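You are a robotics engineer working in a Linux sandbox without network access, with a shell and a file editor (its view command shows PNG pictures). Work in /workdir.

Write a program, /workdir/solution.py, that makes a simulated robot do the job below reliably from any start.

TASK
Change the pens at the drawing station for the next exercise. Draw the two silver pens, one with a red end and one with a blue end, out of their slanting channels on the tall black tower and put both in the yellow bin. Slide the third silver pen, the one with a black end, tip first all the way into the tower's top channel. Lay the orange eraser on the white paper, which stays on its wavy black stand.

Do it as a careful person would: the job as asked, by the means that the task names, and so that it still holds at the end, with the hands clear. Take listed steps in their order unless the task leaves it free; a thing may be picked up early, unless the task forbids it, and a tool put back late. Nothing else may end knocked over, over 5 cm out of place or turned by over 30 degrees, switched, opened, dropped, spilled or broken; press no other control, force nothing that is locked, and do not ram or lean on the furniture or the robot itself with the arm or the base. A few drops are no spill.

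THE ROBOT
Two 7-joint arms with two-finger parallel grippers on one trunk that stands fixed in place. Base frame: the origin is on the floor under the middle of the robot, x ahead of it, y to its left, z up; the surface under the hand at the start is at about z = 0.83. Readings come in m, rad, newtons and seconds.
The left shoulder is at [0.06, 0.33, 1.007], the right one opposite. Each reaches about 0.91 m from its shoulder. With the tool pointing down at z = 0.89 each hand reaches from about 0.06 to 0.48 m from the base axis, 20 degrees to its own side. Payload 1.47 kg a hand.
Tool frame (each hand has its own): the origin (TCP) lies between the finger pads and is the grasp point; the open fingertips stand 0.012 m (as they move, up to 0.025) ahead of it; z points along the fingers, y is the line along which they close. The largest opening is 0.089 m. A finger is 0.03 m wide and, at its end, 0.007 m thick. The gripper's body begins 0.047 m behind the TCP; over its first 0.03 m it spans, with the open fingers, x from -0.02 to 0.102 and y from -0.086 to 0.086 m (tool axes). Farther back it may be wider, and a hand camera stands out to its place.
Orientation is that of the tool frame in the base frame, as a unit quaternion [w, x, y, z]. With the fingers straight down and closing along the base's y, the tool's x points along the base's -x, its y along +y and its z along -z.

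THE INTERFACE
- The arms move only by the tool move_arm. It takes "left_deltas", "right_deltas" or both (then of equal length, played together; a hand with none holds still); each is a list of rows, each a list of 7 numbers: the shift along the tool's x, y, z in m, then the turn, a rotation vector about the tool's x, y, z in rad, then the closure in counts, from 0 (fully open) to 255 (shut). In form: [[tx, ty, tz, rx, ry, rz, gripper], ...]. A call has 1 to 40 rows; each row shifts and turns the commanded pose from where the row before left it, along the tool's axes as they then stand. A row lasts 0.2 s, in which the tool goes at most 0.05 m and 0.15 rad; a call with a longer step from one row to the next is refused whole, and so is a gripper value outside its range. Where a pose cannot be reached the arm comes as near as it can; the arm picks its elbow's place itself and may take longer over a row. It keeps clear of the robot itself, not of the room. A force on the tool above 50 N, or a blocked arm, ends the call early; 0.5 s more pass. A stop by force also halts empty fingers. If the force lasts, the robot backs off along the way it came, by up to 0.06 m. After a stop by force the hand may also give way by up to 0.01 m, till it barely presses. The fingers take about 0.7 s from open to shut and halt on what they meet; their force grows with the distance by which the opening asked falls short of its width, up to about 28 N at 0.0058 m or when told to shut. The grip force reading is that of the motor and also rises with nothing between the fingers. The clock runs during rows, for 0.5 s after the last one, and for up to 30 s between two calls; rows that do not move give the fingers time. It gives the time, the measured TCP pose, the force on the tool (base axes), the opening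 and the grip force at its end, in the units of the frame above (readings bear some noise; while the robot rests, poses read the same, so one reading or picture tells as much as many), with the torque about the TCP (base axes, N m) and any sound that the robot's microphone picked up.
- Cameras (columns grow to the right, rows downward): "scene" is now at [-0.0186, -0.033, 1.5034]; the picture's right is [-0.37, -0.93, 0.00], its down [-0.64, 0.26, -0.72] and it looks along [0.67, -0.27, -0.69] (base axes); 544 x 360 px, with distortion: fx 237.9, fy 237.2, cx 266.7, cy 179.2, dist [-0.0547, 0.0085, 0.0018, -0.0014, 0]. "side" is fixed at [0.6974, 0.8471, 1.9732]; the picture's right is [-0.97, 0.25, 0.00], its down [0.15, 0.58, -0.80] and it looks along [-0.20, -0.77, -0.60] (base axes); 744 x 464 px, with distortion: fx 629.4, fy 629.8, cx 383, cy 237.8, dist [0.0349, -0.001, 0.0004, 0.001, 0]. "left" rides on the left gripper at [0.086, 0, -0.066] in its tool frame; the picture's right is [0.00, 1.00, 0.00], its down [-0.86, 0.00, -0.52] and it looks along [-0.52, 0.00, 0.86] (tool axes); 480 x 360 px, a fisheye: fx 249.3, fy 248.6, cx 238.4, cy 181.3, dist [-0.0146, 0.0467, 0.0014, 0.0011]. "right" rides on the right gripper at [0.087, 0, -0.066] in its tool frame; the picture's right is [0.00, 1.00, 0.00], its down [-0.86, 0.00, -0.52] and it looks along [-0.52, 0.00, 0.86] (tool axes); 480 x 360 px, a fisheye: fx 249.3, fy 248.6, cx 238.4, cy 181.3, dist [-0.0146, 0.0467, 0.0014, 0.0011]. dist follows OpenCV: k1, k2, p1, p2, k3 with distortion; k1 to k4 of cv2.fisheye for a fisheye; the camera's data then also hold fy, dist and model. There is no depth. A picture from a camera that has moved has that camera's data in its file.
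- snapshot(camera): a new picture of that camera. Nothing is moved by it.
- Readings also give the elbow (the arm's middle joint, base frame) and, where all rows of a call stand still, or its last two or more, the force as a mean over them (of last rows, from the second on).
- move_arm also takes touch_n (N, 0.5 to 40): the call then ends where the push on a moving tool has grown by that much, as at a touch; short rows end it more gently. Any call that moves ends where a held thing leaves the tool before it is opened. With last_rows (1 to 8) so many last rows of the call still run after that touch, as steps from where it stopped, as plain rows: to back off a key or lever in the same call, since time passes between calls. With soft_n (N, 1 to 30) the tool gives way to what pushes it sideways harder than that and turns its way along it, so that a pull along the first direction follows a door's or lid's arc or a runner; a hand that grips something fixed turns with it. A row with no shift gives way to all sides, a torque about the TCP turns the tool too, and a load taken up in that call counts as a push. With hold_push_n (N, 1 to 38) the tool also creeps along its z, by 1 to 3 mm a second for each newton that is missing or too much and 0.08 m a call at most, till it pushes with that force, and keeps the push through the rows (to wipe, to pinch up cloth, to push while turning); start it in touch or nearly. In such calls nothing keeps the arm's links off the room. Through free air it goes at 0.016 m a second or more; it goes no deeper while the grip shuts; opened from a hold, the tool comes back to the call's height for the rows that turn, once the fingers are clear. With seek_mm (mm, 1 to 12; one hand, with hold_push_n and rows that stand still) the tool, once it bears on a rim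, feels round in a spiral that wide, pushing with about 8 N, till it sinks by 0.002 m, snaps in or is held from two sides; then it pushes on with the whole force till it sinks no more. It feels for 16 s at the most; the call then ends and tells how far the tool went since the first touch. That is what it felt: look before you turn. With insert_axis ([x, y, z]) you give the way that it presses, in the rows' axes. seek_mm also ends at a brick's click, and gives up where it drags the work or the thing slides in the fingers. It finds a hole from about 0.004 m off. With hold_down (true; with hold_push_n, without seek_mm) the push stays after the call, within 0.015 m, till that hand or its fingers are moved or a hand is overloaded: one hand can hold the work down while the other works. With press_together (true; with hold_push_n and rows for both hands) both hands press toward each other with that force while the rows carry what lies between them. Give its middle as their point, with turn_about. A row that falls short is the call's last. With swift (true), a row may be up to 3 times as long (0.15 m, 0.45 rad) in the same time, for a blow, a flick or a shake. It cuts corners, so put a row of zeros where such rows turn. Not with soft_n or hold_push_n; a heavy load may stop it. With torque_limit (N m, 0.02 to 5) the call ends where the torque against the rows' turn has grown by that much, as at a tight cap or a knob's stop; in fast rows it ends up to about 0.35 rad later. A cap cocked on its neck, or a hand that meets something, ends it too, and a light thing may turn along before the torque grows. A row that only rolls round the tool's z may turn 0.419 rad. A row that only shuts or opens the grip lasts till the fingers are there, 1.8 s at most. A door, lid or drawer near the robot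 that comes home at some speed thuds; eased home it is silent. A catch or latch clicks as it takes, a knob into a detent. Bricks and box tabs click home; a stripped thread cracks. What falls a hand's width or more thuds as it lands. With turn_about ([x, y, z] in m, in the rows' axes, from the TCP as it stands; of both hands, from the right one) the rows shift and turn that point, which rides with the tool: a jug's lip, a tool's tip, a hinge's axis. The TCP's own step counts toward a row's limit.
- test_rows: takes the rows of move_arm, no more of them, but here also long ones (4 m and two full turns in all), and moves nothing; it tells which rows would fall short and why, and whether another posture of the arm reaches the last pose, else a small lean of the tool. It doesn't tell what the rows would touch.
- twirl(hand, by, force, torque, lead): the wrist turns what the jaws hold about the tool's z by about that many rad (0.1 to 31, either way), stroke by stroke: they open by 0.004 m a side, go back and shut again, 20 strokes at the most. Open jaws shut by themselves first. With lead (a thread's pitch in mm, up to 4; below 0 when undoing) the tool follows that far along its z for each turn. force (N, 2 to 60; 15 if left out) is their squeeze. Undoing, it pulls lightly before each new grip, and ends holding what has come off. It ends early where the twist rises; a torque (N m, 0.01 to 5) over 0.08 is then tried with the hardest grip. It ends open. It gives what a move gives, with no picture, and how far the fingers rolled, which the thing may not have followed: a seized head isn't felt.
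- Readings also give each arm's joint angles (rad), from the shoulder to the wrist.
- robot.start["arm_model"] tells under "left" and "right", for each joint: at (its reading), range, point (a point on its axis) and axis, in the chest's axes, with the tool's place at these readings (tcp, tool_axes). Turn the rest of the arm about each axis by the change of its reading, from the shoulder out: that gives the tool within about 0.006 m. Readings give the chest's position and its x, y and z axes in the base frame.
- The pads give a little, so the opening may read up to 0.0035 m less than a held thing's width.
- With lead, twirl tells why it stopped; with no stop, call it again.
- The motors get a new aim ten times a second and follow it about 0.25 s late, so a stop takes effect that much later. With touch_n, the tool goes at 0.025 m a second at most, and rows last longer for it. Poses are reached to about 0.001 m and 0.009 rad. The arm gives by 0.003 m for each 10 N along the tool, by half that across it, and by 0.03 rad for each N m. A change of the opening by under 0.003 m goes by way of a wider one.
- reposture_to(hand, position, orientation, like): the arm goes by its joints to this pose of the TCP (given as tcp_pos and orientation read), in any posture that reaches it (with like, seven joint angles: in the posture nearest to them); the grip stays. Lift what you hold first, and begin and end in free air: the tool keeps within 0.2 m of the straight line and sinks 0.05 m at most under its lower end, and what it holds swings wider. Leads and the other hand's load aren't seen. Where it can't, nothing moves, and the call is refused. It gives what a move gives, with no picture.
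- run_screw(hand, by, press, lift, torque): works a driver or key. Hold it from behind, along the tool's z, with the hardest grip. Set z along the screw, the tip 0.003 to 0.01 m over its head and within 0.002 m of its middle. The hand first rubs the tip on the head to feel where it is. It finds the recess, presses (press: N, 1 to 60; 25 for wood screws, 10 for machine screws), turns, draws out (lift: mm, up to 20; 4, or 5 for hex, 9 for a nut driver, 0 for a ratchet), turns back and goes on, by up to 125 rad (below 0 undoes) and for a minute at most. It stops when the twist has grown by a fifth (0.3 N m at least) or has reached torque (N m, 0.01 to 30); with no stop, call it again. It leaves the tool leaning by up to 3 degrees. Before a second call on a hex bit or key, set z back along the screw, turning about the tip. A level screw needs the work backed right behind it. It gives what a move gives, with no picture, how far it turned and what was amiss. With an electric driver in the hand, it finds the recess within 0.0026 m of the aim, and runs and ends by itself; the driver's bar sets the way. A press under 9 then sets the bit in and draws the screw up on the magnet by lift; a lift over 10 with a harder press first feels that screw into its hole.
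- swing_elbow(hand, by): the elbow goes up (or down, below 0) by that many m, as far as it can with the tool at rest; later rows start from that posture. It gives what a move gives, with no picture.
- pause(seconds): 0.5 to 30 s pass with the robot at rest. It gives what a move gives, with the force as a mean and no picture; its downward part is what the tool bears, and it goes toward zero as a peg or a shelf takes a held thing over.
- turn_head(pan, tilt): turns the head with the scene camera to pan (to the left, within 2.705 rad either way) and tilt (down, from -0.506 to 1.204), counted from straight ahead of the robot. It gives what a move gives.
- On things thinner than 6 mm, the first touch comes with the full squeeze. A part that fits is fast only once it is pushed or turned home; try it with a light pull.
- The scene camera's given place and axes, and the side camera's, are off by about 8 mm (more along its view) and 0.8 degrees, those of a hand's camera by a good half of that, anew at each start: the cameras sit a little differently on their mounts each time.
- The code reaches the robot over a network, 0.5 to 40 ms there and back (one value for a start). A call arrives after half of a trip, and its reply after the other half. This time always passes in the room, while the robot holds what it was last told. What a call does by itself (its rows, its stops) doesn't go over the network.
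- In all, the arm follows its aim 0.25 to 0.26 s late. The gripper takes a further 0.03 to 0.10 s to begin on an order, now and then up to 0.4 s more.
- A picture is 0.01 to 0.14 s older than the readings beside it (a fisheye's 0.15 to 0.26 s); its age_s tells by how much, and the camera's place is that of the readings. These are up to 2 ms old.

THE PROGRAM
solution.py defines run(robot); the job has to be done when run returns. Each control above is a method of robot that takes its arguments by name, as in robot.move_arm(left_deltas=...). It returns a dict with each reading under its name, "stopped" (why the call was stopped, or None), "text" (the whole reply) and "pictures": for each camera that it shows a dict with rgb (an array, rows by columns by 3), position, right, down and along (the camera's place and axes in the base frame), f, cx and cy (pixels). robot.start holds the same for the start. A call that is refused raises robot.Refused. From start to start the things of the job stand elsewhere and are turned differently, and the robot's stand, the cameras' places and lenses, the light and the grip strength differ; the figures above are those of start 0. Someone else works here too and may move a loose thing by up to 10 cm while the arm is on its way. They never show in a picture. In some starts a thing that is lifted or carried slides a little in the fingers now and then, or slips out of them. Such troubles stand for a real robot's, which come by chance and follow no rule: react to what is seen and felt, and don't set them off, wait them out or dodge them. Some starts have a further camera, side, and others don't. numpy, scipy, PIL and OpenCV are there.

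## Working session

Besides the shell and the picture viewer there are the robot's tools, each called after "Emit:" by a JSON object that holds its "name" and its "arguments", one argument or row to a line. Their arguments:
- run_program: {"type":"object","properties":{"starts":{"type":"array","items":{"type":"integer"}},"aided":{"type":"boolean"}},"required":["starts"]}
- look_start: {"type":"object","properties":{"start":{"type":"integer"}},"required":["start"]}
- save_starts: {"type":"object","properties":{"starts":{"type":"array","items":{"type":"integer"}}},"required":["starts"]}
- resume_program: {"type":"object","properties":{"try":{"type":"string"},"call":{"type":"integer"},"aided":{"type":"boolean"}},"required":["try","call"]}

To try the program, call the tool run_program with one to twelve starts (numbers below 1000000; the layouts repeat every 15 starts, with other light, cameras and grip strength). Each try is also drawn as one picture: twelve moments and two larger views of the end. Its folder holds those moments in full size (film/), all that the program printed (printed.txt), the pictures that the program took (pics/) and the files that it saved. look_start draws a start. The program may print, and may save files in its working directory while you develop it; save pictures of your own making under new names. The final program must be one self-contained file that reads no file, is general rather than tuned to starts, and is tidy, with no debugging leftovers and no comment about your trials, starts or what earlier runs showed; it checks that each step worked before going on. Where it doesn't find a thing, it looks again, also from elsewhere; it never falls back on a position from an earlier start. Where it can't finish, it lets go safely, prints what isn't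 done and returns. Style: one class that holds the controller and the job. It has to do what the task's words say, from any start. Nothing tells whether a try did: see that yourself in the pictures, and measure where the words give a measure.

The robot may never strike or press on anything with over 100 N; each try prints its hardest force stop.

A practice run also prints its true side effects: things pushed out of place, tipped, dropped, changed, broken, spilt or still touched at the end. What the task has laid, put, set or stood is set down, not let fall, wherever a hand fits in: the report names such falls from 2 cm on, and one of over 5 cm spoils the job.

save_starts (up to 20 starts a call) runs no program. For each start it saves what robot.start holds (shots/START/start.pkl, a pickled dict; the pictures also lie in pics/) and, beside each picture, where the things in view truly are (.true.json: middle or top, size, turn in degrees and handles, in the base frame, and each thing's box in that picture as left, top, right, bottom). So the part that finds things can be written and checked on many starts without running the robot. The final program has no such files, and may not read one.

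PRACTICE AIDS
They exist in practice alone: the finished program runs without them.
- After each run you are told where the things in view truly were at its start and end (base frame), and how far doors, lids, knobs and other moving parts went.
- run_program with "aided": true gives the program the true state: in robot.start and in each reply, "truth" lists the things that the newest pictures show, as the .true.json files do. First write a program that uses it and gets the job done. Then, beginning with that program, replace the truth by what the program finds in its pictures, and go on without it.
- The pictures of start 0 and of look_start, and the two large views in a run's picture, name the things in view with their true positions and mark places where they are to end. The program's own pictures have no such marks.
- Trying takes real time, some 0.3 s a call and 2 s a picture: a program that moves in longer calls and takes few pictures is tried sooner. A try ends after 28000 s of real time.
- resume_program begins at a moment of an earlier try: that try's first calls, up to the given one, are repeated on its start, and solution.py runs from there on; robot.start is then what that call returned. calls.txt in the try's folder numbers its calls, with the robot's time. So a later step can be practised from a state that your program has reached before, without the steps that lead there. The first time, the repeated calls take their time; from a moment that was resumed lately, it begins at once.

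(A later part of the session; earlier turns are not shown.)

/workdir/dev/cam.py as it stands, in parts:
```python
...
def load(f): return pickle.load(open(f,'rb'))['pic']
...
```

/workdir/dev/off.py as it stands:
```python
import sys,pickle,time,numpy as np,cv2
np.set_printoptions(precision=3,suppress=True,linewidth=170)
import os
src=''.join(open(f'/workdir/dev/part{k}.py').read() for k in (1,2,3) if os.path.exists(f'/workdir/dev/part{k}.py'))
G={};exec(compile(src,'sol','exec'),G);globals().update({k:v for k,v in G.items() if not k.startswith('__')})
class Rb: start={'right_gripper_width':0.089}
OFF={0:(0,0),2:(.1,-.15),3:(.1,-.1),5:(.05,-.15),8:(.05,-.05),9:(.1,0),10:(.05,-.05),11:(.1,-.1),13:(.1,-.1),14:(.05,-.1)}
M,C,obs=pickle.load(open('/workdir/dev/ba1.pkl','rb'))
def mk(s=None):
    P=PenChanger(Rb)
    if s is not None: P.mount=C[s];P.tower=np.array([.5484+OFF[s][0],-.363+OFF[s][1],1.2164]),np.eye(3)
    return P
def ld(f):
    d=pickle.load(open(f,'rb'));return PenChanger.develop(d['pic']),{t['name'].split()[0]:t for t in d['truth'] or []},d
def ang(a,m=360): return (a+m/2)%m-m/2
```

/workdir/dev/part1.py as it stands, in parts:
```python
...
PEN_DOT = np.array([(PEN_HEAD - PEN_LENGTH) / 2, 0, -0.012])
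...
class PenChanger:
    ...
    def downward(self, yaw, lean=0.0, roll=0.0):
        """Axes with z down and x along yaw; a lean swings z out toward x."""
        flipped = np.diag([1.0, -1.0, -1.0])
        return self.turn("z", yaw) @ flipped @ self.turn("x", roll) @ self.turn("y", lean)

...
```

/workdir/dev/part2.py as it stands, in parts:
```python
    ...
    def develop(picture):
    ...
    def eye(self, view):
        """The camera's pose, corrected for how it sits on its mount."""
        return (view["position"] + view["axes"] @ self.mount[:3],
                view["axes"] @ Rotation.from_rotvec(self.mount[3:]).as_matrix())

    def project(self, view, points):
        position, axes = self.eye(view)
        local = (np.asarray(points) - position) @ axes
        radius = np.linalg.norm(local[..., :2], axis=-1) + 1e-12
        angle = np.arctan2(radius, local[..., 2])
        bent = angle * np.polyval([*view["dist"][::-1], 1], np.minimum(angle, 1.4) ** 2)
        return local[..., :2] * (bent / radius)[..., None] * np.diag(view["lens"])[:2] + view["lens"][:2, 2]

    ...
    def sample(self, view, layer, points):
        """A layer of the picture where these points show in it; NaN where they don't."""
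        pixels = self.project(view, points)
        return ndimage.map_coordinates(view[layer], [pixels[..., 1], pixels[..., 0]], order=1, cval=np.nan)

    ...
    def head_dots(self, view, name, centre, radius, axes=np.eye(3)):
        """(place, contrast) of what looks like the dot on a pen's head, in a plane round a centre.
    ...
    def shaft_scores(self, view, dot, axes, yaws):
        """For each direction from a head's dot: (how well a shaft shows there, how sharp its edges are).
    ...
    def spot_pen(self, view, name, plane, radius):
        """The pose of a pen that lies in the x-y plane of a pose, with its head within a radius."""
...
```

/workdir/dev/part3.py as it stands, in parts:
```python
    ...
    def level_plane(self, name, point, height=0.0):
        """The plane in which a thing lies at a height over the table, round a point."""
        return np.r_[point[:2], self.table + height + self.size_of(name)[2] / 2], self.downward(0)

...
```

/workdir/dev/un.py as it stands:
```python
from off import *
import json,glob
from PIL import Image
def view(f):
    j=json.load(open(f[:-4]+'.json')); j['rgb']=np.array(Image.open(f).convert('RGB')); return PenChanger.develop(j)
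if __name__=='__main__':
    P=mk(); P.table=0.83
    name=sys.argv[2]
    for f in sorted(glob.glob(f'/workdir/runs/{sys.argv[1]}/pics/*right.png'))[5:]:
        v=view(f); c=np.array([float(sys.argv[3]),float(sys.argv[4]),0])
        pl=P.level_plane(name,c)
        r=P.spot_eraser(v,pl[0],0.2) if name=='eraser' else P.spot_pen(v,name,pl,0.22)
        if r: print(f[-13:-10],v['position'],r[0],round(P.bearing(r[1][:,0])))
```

Emit:
{"name": "run_program", "arguments": {
  "starts": [126,127,128,129,130,131,132,133,134,135,136,137]
}}

```text
start 126: the program ran to its end; ended at 241 s after 139 calls; force stops 0; side effects: none; picture: runs/029_start126/film.png
truly, at the start (base frame, m): red plotting pen middle [0.725, -0.465, 1.187], turned -29.0 degrees; parts bin middle [0.447, -0.514, 0.892], turned 98.0 degrees; blue plotting pen middle [0.727, -0.462, 1.129], turned 35.0 degrees; black plotting pen middle [0.45, -0.212, 0.839], turned 90.0 degrees; top pen channel top [0.791, -0.463, 1.162], turned 0.0 degrees; eraser middle [0.385, -0.088, 0.836], turned 41.0 degrees; white paper middle [0.713, -0.11, 0.969]; aluminium cube middle [0.489, 0.289, 0.85], turned 89.0 degrees; aluminium cube middle [0.489, 0.247, 0.85], turned 91.0 degrees; aluminium cube middle [0.489, 0.205, 0.85], turned 90.0 degrees; aluminium cube middle [0.531, 0.289, 0.85], turned 89.0 degrees; aluminium cube middle [0.531, 0.247, 0.85], turned 91.0 degrees; aluminium cube middle [0.531, 0.205, 0.85], turned 89.0 degrees
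truly, at the end (base frame, m): red plotting pen middle [0.437, -0.541, 0.843], turned 99.0 degrees; parts bin middle [0.448, -0.515, 0.892], turned 98.0 degrees; blue plotting pen middle [0.433, -0.494, 0.843], turned 97.0 degrees; black plotting pen middle [0.728, -0.465, 1.186], turned 93.0 degrees; top pen channel top [0.791, -0.463, 1.162], turned 0.0 degrees; eraser middle [0.697, -0.124, 0.97], turned 17.0 degrees; white paper middle [0.712, -0.108, 0.968]; reference pin middle [0.764, -0.265, 1.459], slid to 0.0 (shut 0.0, open 0.035); aluminium cube middle [0.489, 0.289, 0.85], turned 89.0 degrees; aluminium cube middle [0.489, 0.247, 0.85], turned 91.0 degrees; aluminium cube middle [0.489, 0.205, 0.85], turned 90.0 degrees; aluminium cube middle [0.531, 0.289, 0.85], turned 89.0 degrees; aluminium cube middle [0.531, 0.247, 0.85], turned 91.0 degrees; aluminium cube middle [0.531, 0.205, 0.85], turned 89.0 degrees
truly, parts that move: reference pin slides from 0 (shut) to 35 (open) mm: 0 at the start, 0 to 0 on the way, 0 at the end
The job is done.

start 127: the program ran to its end; ended at 339 s after 209 calls; force stops 0; side effects: none; picture: runs/029_start127/film.png
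truly, at the start (base frame, m): red plotting pen middle [0.725, -0.465, 1.187], turned -29.0 degrees; parts bin middle [0.422, -0.564, 0.892], turned 100.0 degrees; blue plotting pen middle [0.727, -0.462, 1.129], turned 35.0 degrees; black plotting pen middle [0.45, -0.212, 0.839], turned 90.0 degrees; top pen channel top [0.791, -0.463, 1.162], turned 0.0 degrees; eraser middle [0.371, -0.301, 0.836], turned -41.0 degrees; white paper middle [0.713, -0.11, 0.969]; aluminium cube middle [0.489, 0.289, 0.85], turned 89.0 degrees; aluminium cube middle [0.489, 0.247, 0.85], turned 91.0 degrees; aluminium cube middle [0.489, 0.205, 0.85], turned 90.0 degrees; aluminium cube middle [0.531, 0.289, 0.85], turned 89.0 degrees; aluminium cube middle [0.531, 0.247, 0.85], turned 91.0 degrees; aluminium cube middle [0.531, 0.205, 0.85], turned 89.0 degrees
truly, at the end (base frame, m): red plotting pen middle [0.412, -0.588, 0.843], turned 99.0 degrees; parts bin middle [0.422, -0.564, 0.892], turned 100.0 degrees; blue plotting pen middle [0.409, -0.545, 0.843], turned 100.0 degrees; black plotting pen middle [0.727, -0.462, 1.187], turned -143.0 degrees; top pen channel top [0.791, -0.463, 1.162], turned 0.0 degrees; eraser middle [0.7, -0.122, 0.97], turned 18.0 degrees; white paper middle [0.713, -0.109, 0.969]; reference pin middle [0.764, -0.265, 1.459], slid to 0.0 (shut 0.0, open 0.035); aluminium cube middle [0.489, 0.289, 0.85], turned 89.0 degrees; aluminium cube middle [0.489, 0.247, 0.85], turned 91.0 degrees; aluminium cube middle [0.489, 0.205, 0.85], turned 90.0 degrees; aluminium cube middle [0.531, 0.289, 0.85], turned 89.0 degrees; aluminium cube middle [0.531, 0.247, 0.85], turned 91.0 degrees; aluminium cube middle [0.531, 0.205, 0.85], turned 89.0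 degrees
truly, parts that move: reference pin slides from 0 (shut) to 35 (open) mm: 0 at the start, 0 to 0 on the way, 0 at the end
Setback: the black pen slipped out of the fingers
Setback: the fingers did not get the black pen as planned
Setback: the black pen slipped out of the fingers
The job is done.

start 128: the program ran to its end; ended at 263 s after 164 calls; force stops 0; side effects: none; picture: runs/029_start128/film.png
truly, at the start (base frame, m): red plotting pen middle [0.675, -0.415, 1.187], turned -29.0 degrees; parts bin middle [0.432, -0.412, 0.892], turned 72.0 degrees; blue plotting pen middle [0.677, -0.412, 1.129], turned 35.0 degrees; black plotting pen middle [0.4, -0.162, 0.839], turned 90.0 degrees; top pen channel top [0.741, -0.413, 1.162], turned 0.0 degrees; eraser middle [0.482, -0.009, 0.836], turned -54.0 degrees; white paper middle [0.663, -0.06, 0.969]; aluminium cube middle [0.439, 0.339, 0.85], turned 89.0 degrees; aluminium cube middle [0.439, 0.297, 0.85], turned 91.0 degrees; aluminium cube middle [0.439, 0.255, 0.85], turned 90.0 degrees; aluminium cube middle [0.481, 0.339, 0.85], turned 89.0 degrees; aluminium cube middle [0.481, 0.297, 0.85], turned 91.0 degrees; aluminium cube middle [0.481, 0.255, 0.85], turned 89.0 degrees; silver cube tray middle [0.481, 0.297, 0.835], turned 90.0 degrees; aluminium cube middle [0.523, 0.339, 0.85], turned 91.0 degrees; aluminium cube middle [0.523, 0.297, 0.85], turned 90.0 degrees
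truly, at the end (base frame, m): red plotting pen middle [0.414, -0.43, 0.843], turned 69.0 degrees; parts bin middle [0.432, -0.412, 0.892], turned 72.0 degrees; blue plotting pen middle [0.428, -0.387, 0.843], turned 69.0 degrees; black plotting pen middle [0.677, -0.414, 1.187], turned 84.0 degrees; top pen channel top [0.741, -0.413, 1.162], turned 0.0 degrees; eraser middle [0.624, -0.08, 0.971], turned -156.0 degrees; white paper middle [0.664, -0.063, 0.969]; reference pin middle [0.714, -0.215, 1.459], slid to 0.0 (shut 0.0, open 0.035); aluminium cube middle [0.439, 0.339, 0.85], turned 89.0 degrees; aluminium cube middle [0.439, 0.297, 0.85], turned 91.0 degrees; aluminium cube middle [0.439, 0.255, 0.85], turned 90.0 degrees; aluminium cube middle [0.481, 0.339, 0.85], turned 89.0 degrees; aluminium cube middle [0.481, 0.297, 0.85], turned 91.0 degrees; aluminium cube middle [0.481, 0.255, 0.85], turned 89.0 degrees; silver cube tray middle [0.481, 0.297, 0.835], turned 90.0 degrees; aluminium cube middle [0.523, 0.339, 0.85], turned 91.0 degrees
truly, parts that move: reference pin slides from 0 (shut) to 35 (open) mm: 0 at the start, 0 to 0 on the way, 0 at the end
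Setback: the eraser slipped out of the fingers
The job is done.

start 129: the program ran to its end; ended at 227 s after 142 calls; force stops 0; side effects: none; picture: runs/029_start129/film.png
truly, at the start (base frame, m): red plotting pen middle [0.725, -0.365, 1.187], turned -29.0 degrees; parts bin middle [0.502, -0.361, 0.892], turned -161.0 degrees; blue plotting pen middle [0.727, -0.362, 1.129], turned 35.0 degrees; black plotting pen middle [0.45, -0.112, 0.839], turned 90.0 degrees; top pen channel top [0.791, -0.363, 1.162], turned 0.0 degrees; eraser middle [0.374, -0.001, 0.836], turned -50.0 degrees; white paper middle [0.713, -0.01, 0.969]; aluminium cube middle [0.489, 0.347, 0.85], turned 91.0 degrees; aluminium cube middle [0.489, 0.305, 0.85], turned 90.0 degrees; aluminium cube middle [0.489, 0.389, 0.85], turned 89.0 degrees; aluminium cube middle [0.531, 0.347, 0.85], turned 91.0 degrees; aluminium cube middle [0.531, 0.305, 0.85], turned 89.0 degrees; aluminium cube middle [0.531, 0.389, 0.85], turned 89.0 degrees; silver cube tray middle [0.531, 0.347, 0.835], turned 90.0 degrees
truly, at the end (base frame, m): red plotting pen middle [0.526, -0.366, 0.843], turned -162.0 degrees; parts bin middle [0.502, -0.361, 0.892], turned -161.0 degrees; blue plotting pen middle [0.49, -0.389, 0.843], turned -159.0 degrees; black plotting pen middle [0.727, -0.363, 1.187], turned 84.0 degrees; top pen channel top [0.791, -0.363, 1.162], turned 0.0 degrees; eraser middle [0.676, -0.031, 0.971], turned -155.0 degrees; white paper middle [0.713, -0.009, 0.969]; reference pin middle [0.764, -0.165, 1.459], slid to 0.0 (shut 0.0, open 0.035); aluminium cube middle [0.489, 0.347, 0.85], turned 91.0 degrees; aluminium cube middle [0.489, 0.305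, 0.85], turned 90.0 degrees; aluminium cube middle [0.489, 0.389, 0.85], turned 89.0 degrees; aluminium cube middle [0.531, 0.347, 0.85], turned 91.0 degrees; aluminium cube middle [0.531, 0.305, 0.85], turned 89.0 degrees; aluminium cube middle [0.531, 0.389, 0.85], turned 89.0 degrees; silver cube tray middle [0.531, 0.347, 0.835], turned 90.0 degrees
truly, parts that move: reference pin slides from 0 (shut) to 35 (open) mm: 0 at the start, 0 to 0 on the way, 0 at the end
The job is done.

start 130: the program ran to its end; ended at 233 s after 140 calls; force stops 0; side effects: none; picture: runs/029_start130/film.png
truly, at the start (base frame, m): red plotting pen middle [0.675, -0.415, 1.187], turned -29.0 degrees; parts bin middle [0.48, -0.477, 0.892], turned -1.0 degrees; blue plotting pen middle [0.677, -0.412, 1.129], turned 35.0 degrees; black plotting pen middle [0.4, -0.162, 0.839], turned 90.0 degrees; top pen channel top [0.741, -0.413, 1.162], turned 0.0 degrees; eraser middle [0.354, -0.301, 0.836], turned -159.0 degrees; white paper middle [0.663, -0.06, 0.969]; aluminium cube middle [0.439, 0.339, 0.85], turned 89.0 degrees; aluminium cube middle [0.439, 0.297, 0.85], turned 91.0 degrees; aluminium cube middle [0.439, 0.255, 0.85], turned 90.0 degrees; aluminium cube middle [0.481, 0.339, 0.85], turned 89.0 degrees; aluminium cube middle [0.481, 0.297, 0.85], turned 91.0 degrees; aluminium cube middle [0.481, 0.255, 0.85], turned 89.0 degrees; silver cube tray middle [0.481, 0.297, 0.835], turned 90.0 degrees; aluminium cube middle [0.523, 0.339, 0.85], turned 91.0 degrees; aluminium cube middle [0.523, 0.297, 0.85], turned 90.0 degrees
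truly, at the end (base frame, m): red plotting pen middle [0.455, -0.463, 0.843], turned 0.0 degrees; parts bin middle [0.48, -0.477, 0.892], turned -1.0 degrees; blue plotting pen middle [0.5, -0.465, 0.843], turned 1.0 degrees; black plotting pen middle [0.677, -0.412, 1.187], turned 96.0 degrees; top pen channel top [0.741, -0.413, 1.162], turned 0.0 degrees; eraser middle [0.624, -0.084, 0.971], turned -157.0 degrees; white paper middle [0.663, -0.059, 0.969]; reference pin middle [0.714, -0.215, 1.459], slid to 0.0 (shut 0.0, open 0.035); aluminium cube middle [0.439, 0.339, 0.85], turned 89.0 degrees; aluminium cube middle [0.439, 0.297, 0.85], turned 91.0 degrees; aluminium cube middle [0.439, 0.255, 0.85], turned 90.0 degrees; aluminium cube middle [0.481, 0.339, 0.85], turned 89.0 degrees; aluminium cube middle [0.481, 0.297, 0.85], turned 91.0 degrees; aluminium cube middle [0.481, 0.255, 0.85], turned 89.0 degrees; silver cube tray middle [0.481, 0.297, 0.835], turned 90.0 degrees; aluminium cube middle [0.523, 0.339, 0.85], turned 91.0 degrees
truly, parts that move: reference pin slides from 0 (shut) to 35 (open) mm: 0 at the start, 0 to 0 on the way, 0 at the end
The job is done.

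start 131: the program ran to its end; ended at 228 s after 133 calls; force stops 0; side effects: none; picture: runs/029_start131/film.png
truly, at the start (base frame, m): red plotting pen middle [0.725, -0.465, 1.187], turned -29.0 degrees; parts bin middle [0.38, -0.484, 0.892], turned 6.0 degrees; blue plotting pen middle [0.727, -0.462, 1.129], turned 35.0 degrees; black plotting pen middle [0.45, -0.212, 0.839], turned 90.0 degrees; top pen channel top [0.791, -0.463, 1.162], turned 0.0 degrees; eraser middle [0.353, -0.269, 0.836], turned -47.0 degrees; white paper middle [0.713, -0.11, 0.969]; aluminium cube middle [0.489, 0.289, 0.85], turned 89.0 degrees; aluminium cube middle [0.489, 0.247, 0.85], turned 91.0 degrees; aluminium cube middle [0.489, 0.205, 0.85], turned 90.0 degrees; aluminium cube middle [0.531, 0.289, 0.85], turned 89.0 degrees; aluminium cube middle [0.531, 0.247, 0.85], turned 91.0 degrees; aluminium cube middle [0.531, 0.205, 0.85], turned 89.0 degrees
truly, at the end (base frame, m): red plotting pen middle [0.357, -0.476, 0.843], turned 6.0 degrees; parts bin middle [0.382, -0.485, 0.892], turned 6.0 degrees; blue plotting pen middle [0.4, -0.469, 0.843], turned 7.0 degrees; black plotting pen middle [0.727, -0.462, 1.187], turned 96.0 degrees; top pen channel top [0.791, -0.463, 1.162], turned 0.0 degrees; eraser middle [0.702, -0.121, 0.97], turned 17.0 degrees; white paper middle [0.712, -0.109, 0.969]; reference pin middle [0.764, -0.265, 1.459], slid to 0.0 (shut 0.0, open 0.035); aluminium cube middle [0.489, 0.289, 0.85], turned 89.0 degrees; aluminium cube middle [0.489, 0.247, 0.85], turned 91.0 degrees; aluminium cube middle [0.489, 0.205, 0.85], turned 90.0 degrees; aluminium cube middle [0.531, 0.289, 0.85], turned 89.0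 degrees; aluminium cube middle [0.531, 0.247, 0.85], turned 91.0 degrees; aluminium cube middle [0.531, 0.205, 0.85], turned 89.0 degrees
truly, parts that move: reference pin slides from 0 (shut) to 35 (open) mm: 0 at the start, 0 to 0 on the way, 0 at the end
The job is done.

start 132: the program ran to its end; ended at 227 s after 131 calls; force stops 0; side effects: none; picture: runs/029_start132/film.png
truly, at the start (base frame, m): red plotting pen middle [0.725, -0.515, 1.187], turned -29.0 degrees; parts bin middle [0.516, -0.507, 0.892], turned 179.0 degrees; blue plotting pen middle [0.727, -0.512, 1.129], turned 35.0 degrees; black plotting pen middle [0.45, -0.262, 0.839], turned 90.0 degrees; top pen channel top [0.791, -0.513, 1.162], turned 0.0 degrees; eraser middle [0.354, -0.25, 0.836], turned 111.0 degrees; white paper middle [0.713, -0.16, 0.969]; aluminium cube middle [0.489, 0.239, 0.85], turned 89.0 degrees; aluminium cube middle [0.489, 0.197, 0.85], turned 91.0 degrees; aluminium cube middle [0.531, 0.239, 0.85], turned 89.0 degrees; aluminium cube middle [0.489, 0.155, 0.85], turned 90.0 degrees
truly, at the end (base frame, m): red plotting pen middle [0.539, -0.522, 0.843], turned 180.0 degrees; parts bin middle [0.516, -0.507, 0.892], turned 179.0 degrees; blue plotting pen middle [0.495, -0.52, 0.843], turned 179.0 degrees; black plotting pen middle [0.727, -0.512, 1.187], turned 97.0 degrees; top pen channel top [0.791, -0.513, 1.162], turned 0.0 degrees; eraser middle [0.679, -0.182, 0.971], turned -136.0 degrees; white paper middle [0.713, -0.16, 0.969]; reference pin middle [0.764, -0.315, 1.459], slid to 0.0 (shut 0.0, open 0.035); aluminium cube middle [0.489, 0.239, 0.85], turned 89.0 degrees; aluminium cube middle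 [0.489, 0.197, 0.85], turned 91.0 degrees; aluminium cube middle [0.531, 0.239, 0.85], turned 89.0 degrees; aluminium cube middle [0.489, 0.155, 0.85], turned 90.0 degrees
truly, parts that move: reference pin slides from 0 (shut) to 35 (open) mm: 0 at the start, 0 to 0 on the way, 0 at the end
The job is done.

start 133: the program ran to its end; ended at 427 s after 330 calls; force stops 0; side effects: none; picture: runs/029_start133/film.png
truly, at the start (base frame, m): red plotting pen middle [0.725, -0.465, 1.187], turned -29.0 degrees; parts bin middle [0.466, -0.46, 0.892], turned -60.0 degrees; blue plotting pen middle [0.727, -0.462, 1.129], turned 35.0 degrees; black plotting pen middle [0.45, -0.212, 0.839], turned 90.0 degrees; top pen channel top [0.791, -0.463, 1.162], turned 0.0 degrees; eraser middle [0.359, -0.175, 0.836], turned 14.0 degrees; white paper middle [0.713, -0.11, 0.969]; aluminium cube middle [0.489, 0.289, 0.85], turned 89.0 degrees; aluminium cube middle [0.489, 0.247, 0.85], turned 91.0 degrees; aluminium cube middle [0.489, 0.205, 0.85], turned 90.0 degrees; aluminium cube middle [0.531, 0.289, 0.85], turned 89.0 degrees; aluminium cube middle [0.531, 0.247, 0.85], turned 91.0 degrees; aluminium cube middle [0.531, 0.205, 0.85], turned 89.0 degrees
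truly, at the end (base frame, m): red plotting pen middle [0.465, -0.434, 0.843], turned -63.0 degrees; parts bin middle [0.466, -0.46, 0.892], turned -60.0 degrees; blue plotting pen middle [0.487, -0.47, 0.843], turned -62.0 degrees; black plotting pen middle [0.45, -0.212, 0.839], turned 90.0 degrees; top pen channel top [0.791, -0.463, 1.162], turned 0.0 degrees; eraser middle [0.695, -0.121, 0.969], turned 18.0 degrees; white paper middle [0.712, -0.109, 0.968]; reference pin middle [0.764, -0.265, 1.459], slid to 0.0 (shut 0.0, open 0.035); aluminium cube middle [0.489, 0.289, 0.85], turned 89.0 degrees; aluminium cube middle [0.489, 0.247, 0.85], turned 91.0 degrees; aluminium cube middle [0.489, 0.205, 0.85], turned 90.0 degrees; aluminium cube middle [0.531, 0.289, 0.85], turned 89.0 degrees; aluminium cube middle [0.531, 0.247, 0.85], turned 91.0 degrees; aluminium cube middle [0.531, 0.205, 0.85], turned 89.0 degrees
truly, parts that move: reference pin slides from 0 (shut) to 35 (open) mm: 0 at the start, 0 to 0 on the way, 0 at the end
Setback: the black pen was not found
Setback: the black pen was not found
Setback: the black pen was not found
Setback: the black pen was not found
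Not done: the black pen is not all the way in the top channel

start 134: the program ran to its end; ended at 265 s after 160 calls; force stops 0; side effects: none; picture: runs/029_start134/film.png
truly, at the start (base frame, m): red plotting pen middle [0.675, -0.465, 1.187], turned -29.0 degrees; parts bin middle [0.389, -0.455, 0.892], turned 157.0 degrees; blue plotting pen middle [0.677, -0.462, 1.129], turned 35.0 degrees; black plotting pen middle [0.4, -0.212, 0.839], turned 90.0 degrees; top pen channel top [0.741, -0.463, 1.162], turned 0.0 degrees; eraser middle [0.509, -0.254, 0.836], turned 160.0 degrees; white paper middle [0.663, -0.11, 0.969]; aluminium cube middle [0.439, 0.289, 0.85], turned 89.0 degrees; aluminium cube middle [0.439, 0.247, 0.85], turned 91.0 degrees; aluminium cube middle [0.481, 0.289, 0.85], turned 89.0 degrees; aluminium cube middle [0.439, 0.205, 0.85], turned 90.0 degrees; aluminium cube middle [0.481, 0.247, 0.85], turned 91.0 degrees; aluminium cube middle [0.481, 0.205, 0.85], turned 89.0 degrees; aluminium cube middle [0.523, 0.289, 0.85], turned 91.0 degrees; silver cube tray middle [0.481, 0.247, 0.835], turned 90.0 degrees; aluminium cube middle [0.523, 0.247, 0.85], turned 90.0 degrees
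truly, at the end (base frame, m): red plotting pen middle [0.403, -0.476, 0.843], turned 156.0 degrees; parts bin middle [0.389, -0.455, 0.892], turned 157.0 degrees; blue plotting pen middle [0.363, -0.462, 0.843], turned 157.0 degrees; black plotting pen middle [0.677, -0.461, 1.187], turned 96.0 degrees; top pen channel top [0.741, -0.463, 1.162], turned 0.0 degrees; eraser middle [0.64, -0.132, 0.972], turned -98.0 degrees; white paper middle [0.663, -0.109, 0.969]; reference pin middle [0.714, -0.265, 1.459], slid to 0.0 (shut 0.0, open 0.035); aluminium cube middle [0.439, 0.289, 0.85], turned 89.0 degrees; aluminium cube middle [0.439, 0.247, 0.85], turned 91.0 degrees; aluminium cube middle [0.481, 0.289, 0.85], turned 89.0 degrees; aluminium cube middle [0.439, 0.205, 0.85], turned 90.0 degrees; aluminium cube middle [0.481, 0.247, 0.85], turned 91.0 degrees; aluminium cube middle [0.481, 0.205, 0.85], turned 89.0 degrees; aluminium cube middle [0.523, 0.289, 0.85], turned 91.0 degrees; silver cube tray middle [0.481, 0.247, 0.835], turned 90.0 degrees
truly, parts that move: reference pin slides from 0 (shut) to 35 (open) mm: 0 at the start, 0 to 0 on the way, 0 at the end
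Setback: the fingers did not get the black pen as planned
The job is done.

start 135: the program ran to its end; ended at 257 s after 151 calls; force stops 0; side effects: none; picture: runs/029_start135/film.png
truly, at the start (base frame, m): red plotting pen middle [0.625, -0.365, 1.187], turned -29.0 degrees; parts bin middle [0.296, -0.487, 0.892], turned 87.0 degrees; blue plotting pen middle [0.627, -0.362, 1.129], turned 35.0 degrees; black plotting pen middle [0.35, -0.112, 0.839], turned 90.0 degrees; top pen channel top [0.691, -0.363, 1.162], turned 0.0 degrees; eraser middle [0.279, 0.008, 0.836], turned 97.0 degrees; white paper middle [0.613, -0.01, 0.969]; aluminium cube middle [0.389, 0.347, 0.85], turned 91.0 degrees; aluminium cube middle [0.389, 0.305, 0.85], turned 90.0 degrees; aluminium cube middle [0.389, 0.389, 0.85], turned 89.0 degrees; aluminium cube middle [0.431, 0.347, 0.85], turned 91.0 degrees; aluminium cube middle [0.431, 0.305, 0.85], turned 89.0 degrees; aluminium cube middle [0.431, 0.389, 0.85], turned 89.0 degrees; aluminium cube middle [0.473, 0.347, 0.85], turned 90.0 degrees; aluminium cube middle [0.473, 0.305, 0.85], turned 89.0 degrees; silver cube tray middle [0.431, 0.347, 0.835], turned 90.0 degrees
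truly, at the end (base frame, m): red plotting pen middle [0.28, -0.485, 0.843], turned 87.0 degrees; parts bin middle [0.296, -0.487, 0.892], turned 87.0 degrees; blue plotting pen middle [0.283, -0.468, 0.851], turned 74.0 degrees; black plotting pen middle [0.627, -0.362, 1.187], turned 96.0 degrees; top pen channel top [0.691, -0.363, 1.162], turned 0.0 degrees; eraser middle [0.593, -0.026, 0.97], turned 29.0 degrees; white paper middle [0.613, -0.01, 0.969]; reference pin middle [0.664, -0.165, 1.459], slid to 0.0 (shut 0.0, open 0.035); aluminium cube middle [0.389, 0.347, 0.85], turned 91.0 degrees; aluminium cube middle [0.389, 0.305, 0.85], turned 90.0 degrees; aluminium cube middle [0.389, 0.389, 0.85], turned 89.0 degrees; aluminium cube middle [0.431, 0.347, 0.85], turned 91.0 degrees; aluminium cube middle [0.431, 0.305, 0.85], turned 89.0 degrees; aluminium cube middle [0.431, 0.389, 0.85], turned 89.0 degrees; aluminium cube middle [0.473, 0.347, 0.85], turned 90.0 degrees; aluminium cube middle [0.473, 0.305, 0.85], turned 89.0 degrees
truly, parts that move: reference pin slides from 0 (shut) to 35 (open) mm: 0 at the start, 0 to 0 on the way, 0 at the end
The job is done.

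start 136: the program ran to its end; ended at 240 s after 139 calls; force stops 0; side effects: none; picture: runs/029_start136/film.png
truly, at the start (base frame, m): red plotting pen middle [0.675, -0.415, 1.187], turned -29.0 degrees; parts bin middle [0.378, -0.479, 0.892], turned 134.0 degrees; blue plotting pen middle [0.677, -0.412, 1.129], turned 35.0 degrees; black plotting pen middle [0.4, -0.162, 0.839], turned 90.0 degrees; top pen channel top [0.741, -0.413, 1.162], turned 0.0 degrees; eraser middle [0.312, -0.216, 0.836], turned -43.0 degrees; white paper middle [0.663, -0.06, 0.969]; aluminium cube middle [0.439, 0.339, 0.85], turned 89.0 degrees; aluminium cube middle [0.439, 0.297, 0.85], turned 91.0 degrees; aluminium cube middle [0.439, 0.255, 0.85], turned 90.0 degrees; aluminium cube middle [0.481, 0.339, 0.85], turned 89.0 degrees; aluminium cube middle [0.481, 0.297, 0.85], turned 91.0 degrees; aluminium cube middle [0.481, 0.255, 0.85], turned 89.0 degrees; silver cube tray middle [0.481, 0.297, 0.835], turned 90.0 degrees; aluminium cube middle [0.523, 0.339, 0.85], turned 91.0 degrees; aluminium cube middle [0.523, 0.297, 0.85], turned 90.0 degrees
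truly, at the end (base frame, m): red plotting pen middle [0.383, -0.506, 0.843], turned 134.0 degrees; parts bin middle [0.379, -0.48, 0.892], turned 133.0 degrees; blue plotting pen middle [0.352, -0.474, 0.843], turned 135.0 degrees; black plotting pen middle [0.678, -0.414, 1.186], turned 93.0 degrees; top pen channel top [0.741, -0.413, 1.162], turned 0.0 degrees; eraser middle [0.638, -0.07, 0.97], turned 83.0 degrees; white paper middle [0.663, -0.06, 0.969]; reference pin middle [0.714, -0.215, 1.459], slid to 0.0 (shut 0.0, open 0.035); aluminium cube middle [0.439, 0.339, 0.85], turned 89.0 degrees; aluminium cube middle [0.439, 0.297, 0.85], turned 91.0 degrees; aluminium cube middle [0.439, 0.255, 0.85], turned 90.0 degrees; aluminium cube middle [0.481, 0.339, 0.85], turned 89.0 degrees; aluminium cube middle [0.481, 0.297, 0.85], turned 91.0 degrees; aluminium cube middle [0.481, 0.255, 0.85], turned 89.0 degrees; silver cube tray middle [0.481, 0.297, 0.835], turned 90.0 degrees; aluminium cube middle [0.523, 0.339, 0.85], turned 91.0 degrees
truly, parts that move: reference pin slides from 0 (shut) to 35 (open) mm: 0 at the start, 0 to 0 on the way, 0 at the end
The job is done.

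start 137: the program ran to its end; ended at 306 s after 201 calls; force stops 0; side effects: none; picture: runs/029_start137/film.png
truly, at the start (base frame, m): red plotting pen middle [0.725, -0.515, 1.187], turned -29.0 degrees; parts bin middle [0.495, -0.486, 0.892], turned -57.0 degrees; blue plotting pen middle [0.727, -0.512, 1.129], turned 35.0 degrees; black plotting pen middle [0.45, -0.262, 0.839], turned 90.0 degrees; top pen channel top [0.791, -0.513, 1.162], turned 0.0 degrees; eraser middle [0.558, -0.156, 0.836], turned -134.0 degrees; white paper middle [0.713, -0.16, 0.969]; aluminium cube middle [0.489, 0.239, 0.85], turned 89.0 degrees; aluminium cube middle [0.489, 0.197, 0.85], turned 91.0 degrees; aluminium cube middle [0.531, 0.239, 0.85], turned 89.0 degrees; aluminium cube middle [0.489, 0.155, 0.85], turned 90.0 degrees
truly, at the end (base frame, m): red plotting pen middle [0.492, -0.462, 0.843], turned -60.0 degrees; parts bin middle [0.495, -0.486, 0.892], turned -57.0 degrees; blue plotting pen middle [0.516, -0.498, 0.843], turned -59.0 degrees; black plotting pen middle [0.727, -0.515, 1.187], turned -31.0 degrees; top pen channel top [0.791, -0.513, 1.162], turned 0.0 degrees; eraser middle [0.68, -0.166, 0.969], turned 134.0 degrees; white paper middle [0.713, -0.16, 0.969]; reference pin middle [0.764, -0.315, 1.459], slid to 0.0 (shut 0.0, open 0.035); aluminium cube middle [0.489, 0.239, 0.85], turned 89.0 degrees; aluminium cube middle [0.489, 0.197, 0.85], turned 91.0 degrees; aluminium cube middle [0.531, 0.239, 0.85], turned 89.0 degrees; aluminium cube middle [0.489, 0.155, 0.85], turned 90.0 degrees
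truly, parts that move: reference pin slides from 0 (shut) to 35 (open) mm: 0 at the start, 0 to 0 on the way, 0 at the end
Setback: the black pen slipped out of the fingers
Setback: the black pen slipped out of the fingers
Setback: the fingers did not get the black pen as planned
The job is done.
```

```bash
cd /workdir/dev; cat > un2.py <<'E'
from un import *
from PIL import ImageDraw
run=sys.argv[1]; c=np.array([float(sys.argv[2]),float(sys.argv[3]),0.839]); P=mk(); P.table=.83
head=c+[0,-0.0725,0.012]; T=[]
for f in sorted(glob.glob(f'/workdir/runs/{run}/pics/*right.png'))[5:]:
    v=view(f); px=P.project(v,head); d=np.linalg.norm(head-v['position'])
    if not (20<px[0]<460 and 20<px[1]<300): continue
    dots=P.head_dots(v,'black pen',head,0.02); anyd=P.head_dots(v,None,head,0.02)
    r=P.spot_pen(v,'black pen',P.level_plane('black pen',c),0.15)
    s=lambda ds:[(round(float(k),2),round(float(P.shaft_scores(v,a,P.downward(0),np.arange(-100,-79,2.5))[0].max()),1)) for a,k in ds[:1]]
    if len(T)<24: print(f[-13:-10],round(d,2),s(dots),s(anyd),r is not None)
    q=P.project(v,c); im=Image.open(f).convert('RGB').crop((int(q[0])-75,int(q[1])-40,int(q[0])+75,int(q[1])+40)).resize((450,240),Image.LANCZOS); ImageDraw.Draw(im).text((3,3),f[-13:-10],fill='yellow'); T.append(im)
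o=Image.new('RGB',(1800,720))
for i,im in enumerate(T[:12]): o.paste(im,(450*(i%4),240*(i//4)))
o.save('/workdir/pics/u133.png')
E
python3 un2.py 029_start133 0.45 -0.212
```

```text
022 0.52 [] [(0.53, 16.9)] False
026 0.43 [] [(0.58, 16.1)] False
029 0.42 [] [(0.62, 14.8)] False
057 0.42 [] [(0.55, 15.5)] False
061 0.42 [] [(0.59, 15.6)] False
087 0.42 [] [(0.62, 16.3)] False
090 0.38 [] [(0.69, 19.4)] False
094 0.38 [] [(0.75, 18.9)] False
098 0.36 [] [(0.7, 18.4)] False
103 0.39 [] [(0.7, 14.7)] False
107 0.45 [] [(0.69, 19.1)] False
111 0.37 [] [(1.02, 8.3)] False
115 0.42 [] [(0.64, 16.8)] False
118 0.41 [] [] False
122 0.33 [] [] False
126 0.49 [] [(0.55, 23.0)] False
130 0.48 [] [] False
134 0.32 [] [(0.77, 17.5)] False
140 0.32 [] [(0.81, 19.6)] True
145 0.27 [] [(0.84, 19.7)] False
151 0.35 [] [(0.59, 15.2)] False
155 0.38 [] [(0.98, 21.5)] True
160 0.38 [] [(0.84, 18.5)] False
165 0.4 [] [(0.71, 17.2)] False
```

View /workdir/pics/u133.png

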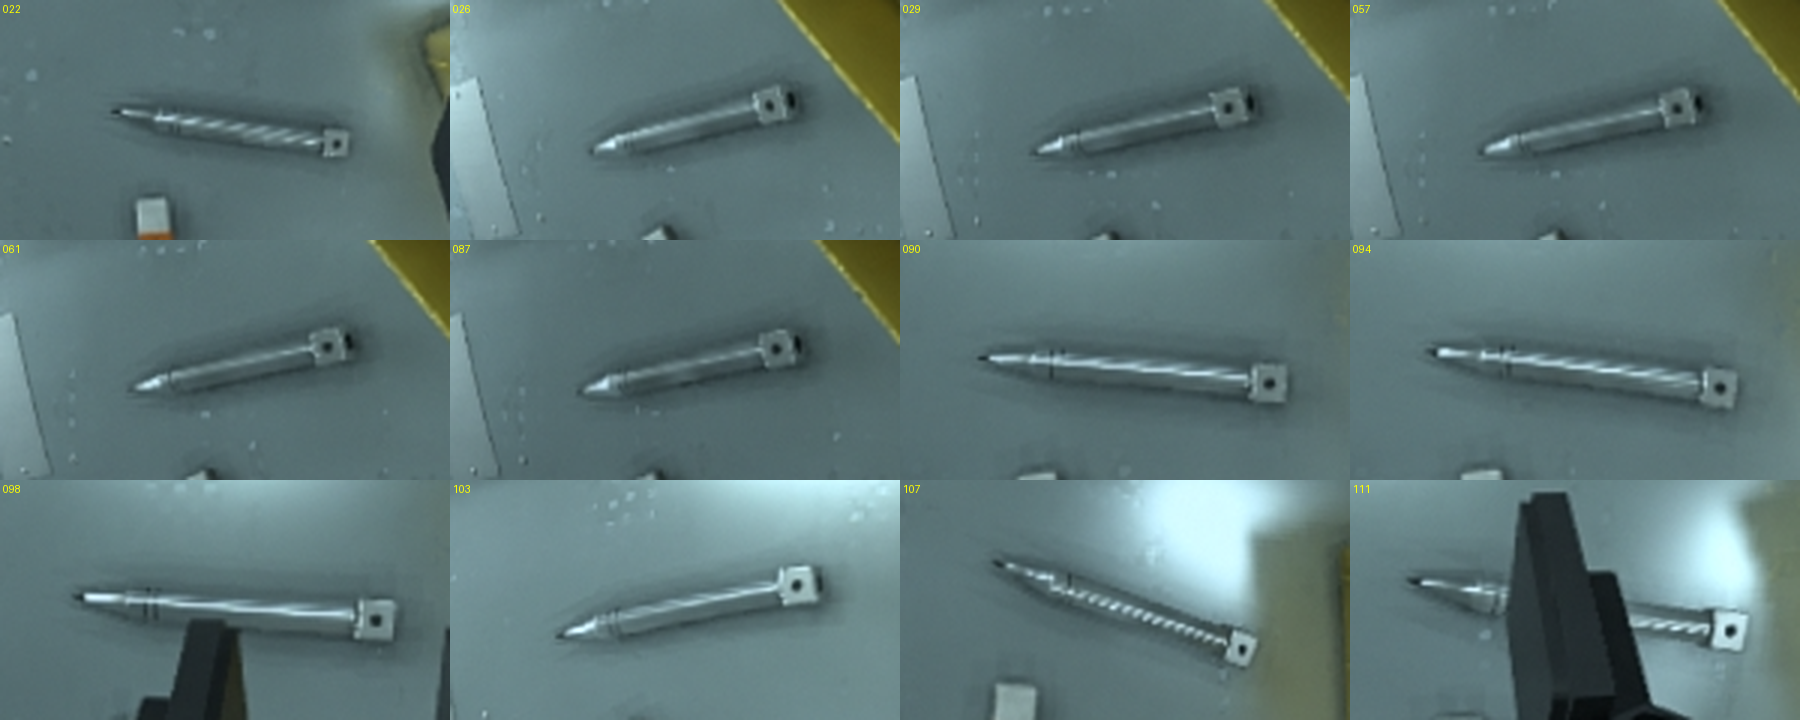

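```bash
cd /workdir/dev; cat > un3.py <<'E'
from un import *
def feats(P,view,centre,axes=np.eye(3)):
    grid=P.grid(centre,0.012,0.001,axes)
    lin=cv2.GaussianBlur(np.dstack([P.sample(view,l,grid) for l in 'rgb']),(0,0),1); middle=np.log(lin+15)
    ring=np.array([np.roll(middle,(round(6.5*np.cos(a)),round(6.5*np.sin(a))),(0,1)) for a in np.arange(8)*np.pi/4])
    r,g,b=np.moveaxis(np.nan_to_num(middle-ring),3,0)[:,:,12,12]
    dk=-g.mean()
    return dict(dk=dk,red=(r-g).mean(),blue=(b-r).mean(),reds=(r-g).std(),blues=(b-r).std(),mid=lin[12,12],ring=np.exp(ring[:,12,12].mean(0))-15)
if __name__=='__main__':
    P=mk(); P.table=.83; head=np.array([.45,-.2845,.851])
    for k in (22,26,90,94,98,103,107,140,145,155):
        f=f'/workdir/runs/029_start133/pics/{k:03d}_right.png'; v=view(f); raw=np.array(Image.open(f).convert('RGB')).astype(float)
        a=P.head_dots(v,None,head,0.02)[0][0]; F=feats(P,v,a); px=P.project(v,a).round().astype(int)
        print(k,'gain',(raw[...,0].sum()/v['r'].sum()).round(2),(raw[...,1].sum()/v['g'].sum()).round(2),(raw[...,2].sum()/v['b'].sum()).round(2),'dk %.2f red %.3f (lim %.3f) blue %.3f (lim %.3f)'%(F['dk'],F['red'],.055+.06*F['dk'],F['blue'],.025+.04*F['dk']),F['mid'].round(),F['ring'].round(),raw[px[1],px[0]])
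E
python3 un3.py
```

```text
22 gain 0.84 1.06 1.1 dk 0.62 red -0.110 (lim 0.092) blue 0.117 (lim 0.050) [54. 58. 56.] [127. 120. 116.] [32. 48. 48.]
26 gain 0.84 1.06 1.1 dk 0.68 red -0.101 (lim 0.096) blue 0.099 (lim 0.052) [48. 52. 50.] [122. 117. 113.] [24. 37. 37.]
90 gain 0.84 1.06 1.1 dk 0.78 red -0.115 (lim 0.102) blue 0.136 (lim 0.056) [42. 46. 46.] [125. 119. 116.] [23. 35. 37.]
94 gain 0.84 1.06 1.1 dk 0.83 red -0.121 (lim 0.105) blue 0.142 (lim 0.058) [41. 46. 46.] [131. 124. 121.] [21. 33. 35.]
98 gain 0.84 1.06 1.1 dk 0.85 red -0.136 (lim 0.106) blue 0.142 (lim 0.059) [43. 48. 47.] [139. 132. 129.] [25. 38. 39.]
103 gain 0.84 1.06 1.09 dk 0.87 red -0.142 (lim 0.107) blue 0.149 (lim 0.060) [57. 65. 64.] [184. 176. 171.] [29. 47. 48.]
107 gain 0.84 1.06 1.1 dk 0.89 red -0.177 (lim 0.109) blue 0.200 (lim 0.061) [49. 56. 56.] [171. 159. 155.] [22. 39. 41.]
140 gain 0.84 1.07 1.1 dk 0.91 red -0.128 (lim 0.109) blue 0.129 (lim 0.061) [44. 49. 48.] [152. 143. 141.] [27. 40. 40.]
145 gain 0.84 1.06 1.1 dk 1.01 red -0.123 (lim 0.115) blue 0.130 (lim 0.065) [53. 58. 57.] [195. 184. 181.] [37. 51. 53.]
155 gain 0.84 1.06 1.1 dk 1.12 red -0.219 (lim 0.122) blue 0.240 (lim 0.070) [42. 51. 51.] [204. 188. 185.] [ 7. 23. 25.]
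```

```bash
cd /workdir/dev; cat > ds0.py <<'E'
from un import *
import multiprocessing as mp
def job(d):
    out=[]
    fs=sorted(glob.glob(d+'/v*.pkl'))[4:]
    if len(fs)>28: fs=fs[:14]+fs[14::max(1,len(fs)//14)]
    for f in fs:
        try: v,t,dd=ld(f)
        except Exception: continue
        if not dd.get('tower') or 'mount' not in dd: continue
        P=mk(); P.mount=dd['mount']; P.table=dd['table']
        for col in ('red','blue','black'):
            if col not in t: continue
            c=np.array(t[col]['centre'])
            if c[2]>0.846: continue
            r=P.spot_pen(v,None,(c,P.downward(0)),0.085)
            if r is not None and np.linalg.norm((r[0]-c)[:2])<0.009:
                out.append((col,f,r[0]+r[1]@PEN_DOT,np.eye(3)))
    return out
if __name__=='__main__':
    ds=[d for d in sorted(glob.glob('/workdir/runs/0*')) if d.split('/')[-1][:3] in('016','018','019','022','025','027','028')]
    with mp.Pool(2) as p: R=sum(p.map(job,ds,1),[])
    pickle.dump(R,open('ds.pkl','wb'))
    import collections; print(collections.Counter(r[0] for r in R))
E
export OMP_NUM_THREADS=1; time python3 ds0.py
```

```text
Counter({'black': 702, 'red': 376, 'blue': 151})
real	3m38.111s
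user	6m21.509s
sys	0m40.427s
```

```bash
cd /workdir/dev; cat > ds1.py <<'E'
from un3 import *
R=pickle.load(open('ds.pkl','rb')); S=[]
for col,f,dot,_ in R:
    d=pickle.load(open(f,'rb')); S.append((col,f.split('/')[3][4:],d['pic'],d['mount'],dot))
P=mk(); P.table=.83
for f in sorted(glob.glob('/workdir/runs/029_start133/pics/*right.png'))[5:45]:
    j=json.load(open(f[:-4]+'.json')); j['rgb']=np.array(Image.open(f).convert('RGB')); v=P.develop(j)
    r=P.spot_pen(v,None,P.level_plane('black pen',np.array([.45,-.212,0])),0.085)
    if r is not None and np.linalg.norm(r[0][:2]-[.45,-.212])<0.02: S.append(('black','start133',j,np.zeros(6),r[0]+r[1]@PEN_DOT))
out=[]
for col,st,pic,mount,dot in S:
    rgb=pic['rgb'].astype(np.float32); grey=rgb.mean(2); plain=(grey>40)&(grey<235)&(np.ptp(rgb,axis=2)<0.35*grey)
    gain=np.median(rgb[plain]/grey[plain,None],axis=0); v=P.develop(pic); P.mount=mount
    row=dict(col=col,st=st,gain=gain,dist=np.linalg.norm(dot-v['position']))
    for sg in (0,1,1.5,2,3,4):
        if sg: 
            c=rgb-(gain-1)*cv2.GaussianBlur(grey,(0,0),sg)[...,None]; c=np.maximum(c,0)
            v=dict(v,r=c[...,0],g=c[...,1],b=c[...,2])
        row[sg]=feats(P,v,dot)
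    out.append(row)
pickle.dump(out,open('ds1.pkl','wb')); pickle.dump(S,open('ds_s.pkl','wb'))
B=[r for r in out if r['col']=='black']
G_=np.array([r['gain'] for r in B]); print(len(B),'gain range',G_.min(0),G_.max(0))
for sg in (0,1,1.5,2,3,4):
    F=np.array([[r[sg][k] for k in('dk','red','blue')] for r in B])
    print(sg,'red mean/std',F[:,1].mean().round(3),F[:,1].std().round(3),'corr',np.corrcoef(F[:,1],G_[:,0]-G_[:,1])[0,1].round(2),'blue',F[:,2].mean().round(3),F[:,2].std().round(3),'corr',np.corrcoef(F[:,2],G_[:,2]-G_[:,0])[0,1].round(2),'133:',F[[r['st']=='start133' for r in B]].mean(0))
E
python3 ds1.py
```

```text
732 gain range [0.834 1.009 0.91 ] [1.061 1.065 1.102]
0 red mean/std -0.011 0.033 corr 0.86 blue -0.017 0.071 corr 0.69 133: [ 0.809 -0.131  0.145]
1 red mean/std 0.008 0.016 corr 0.48 blue -0.023 0.051 corr 0.33 133: [ 0.834 -0.019  0.02 ]
1.5 red mean/std 0.02 0.017 corr -0.3 blue -0.028 0.048 corr -0.08 133: [ 0.853  0.047 -0.058]
2 red mean/std 0.029 0.023 corr -0.61 blue -0.031 0.052 corr -0.36 133: [ 0.867  0.094 -0.113]
3 red mean/std 0.037 0.031 corr -0.72 blue -0.034 0.06 corr -0.54 133: [ 0.879  0.133 -0.159]
4 red mean/std 0.038 0.033 corr -0.72 blue -0.034 0.062 corr -0.56 133: [ 0.88   0.136 -0.164]
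```

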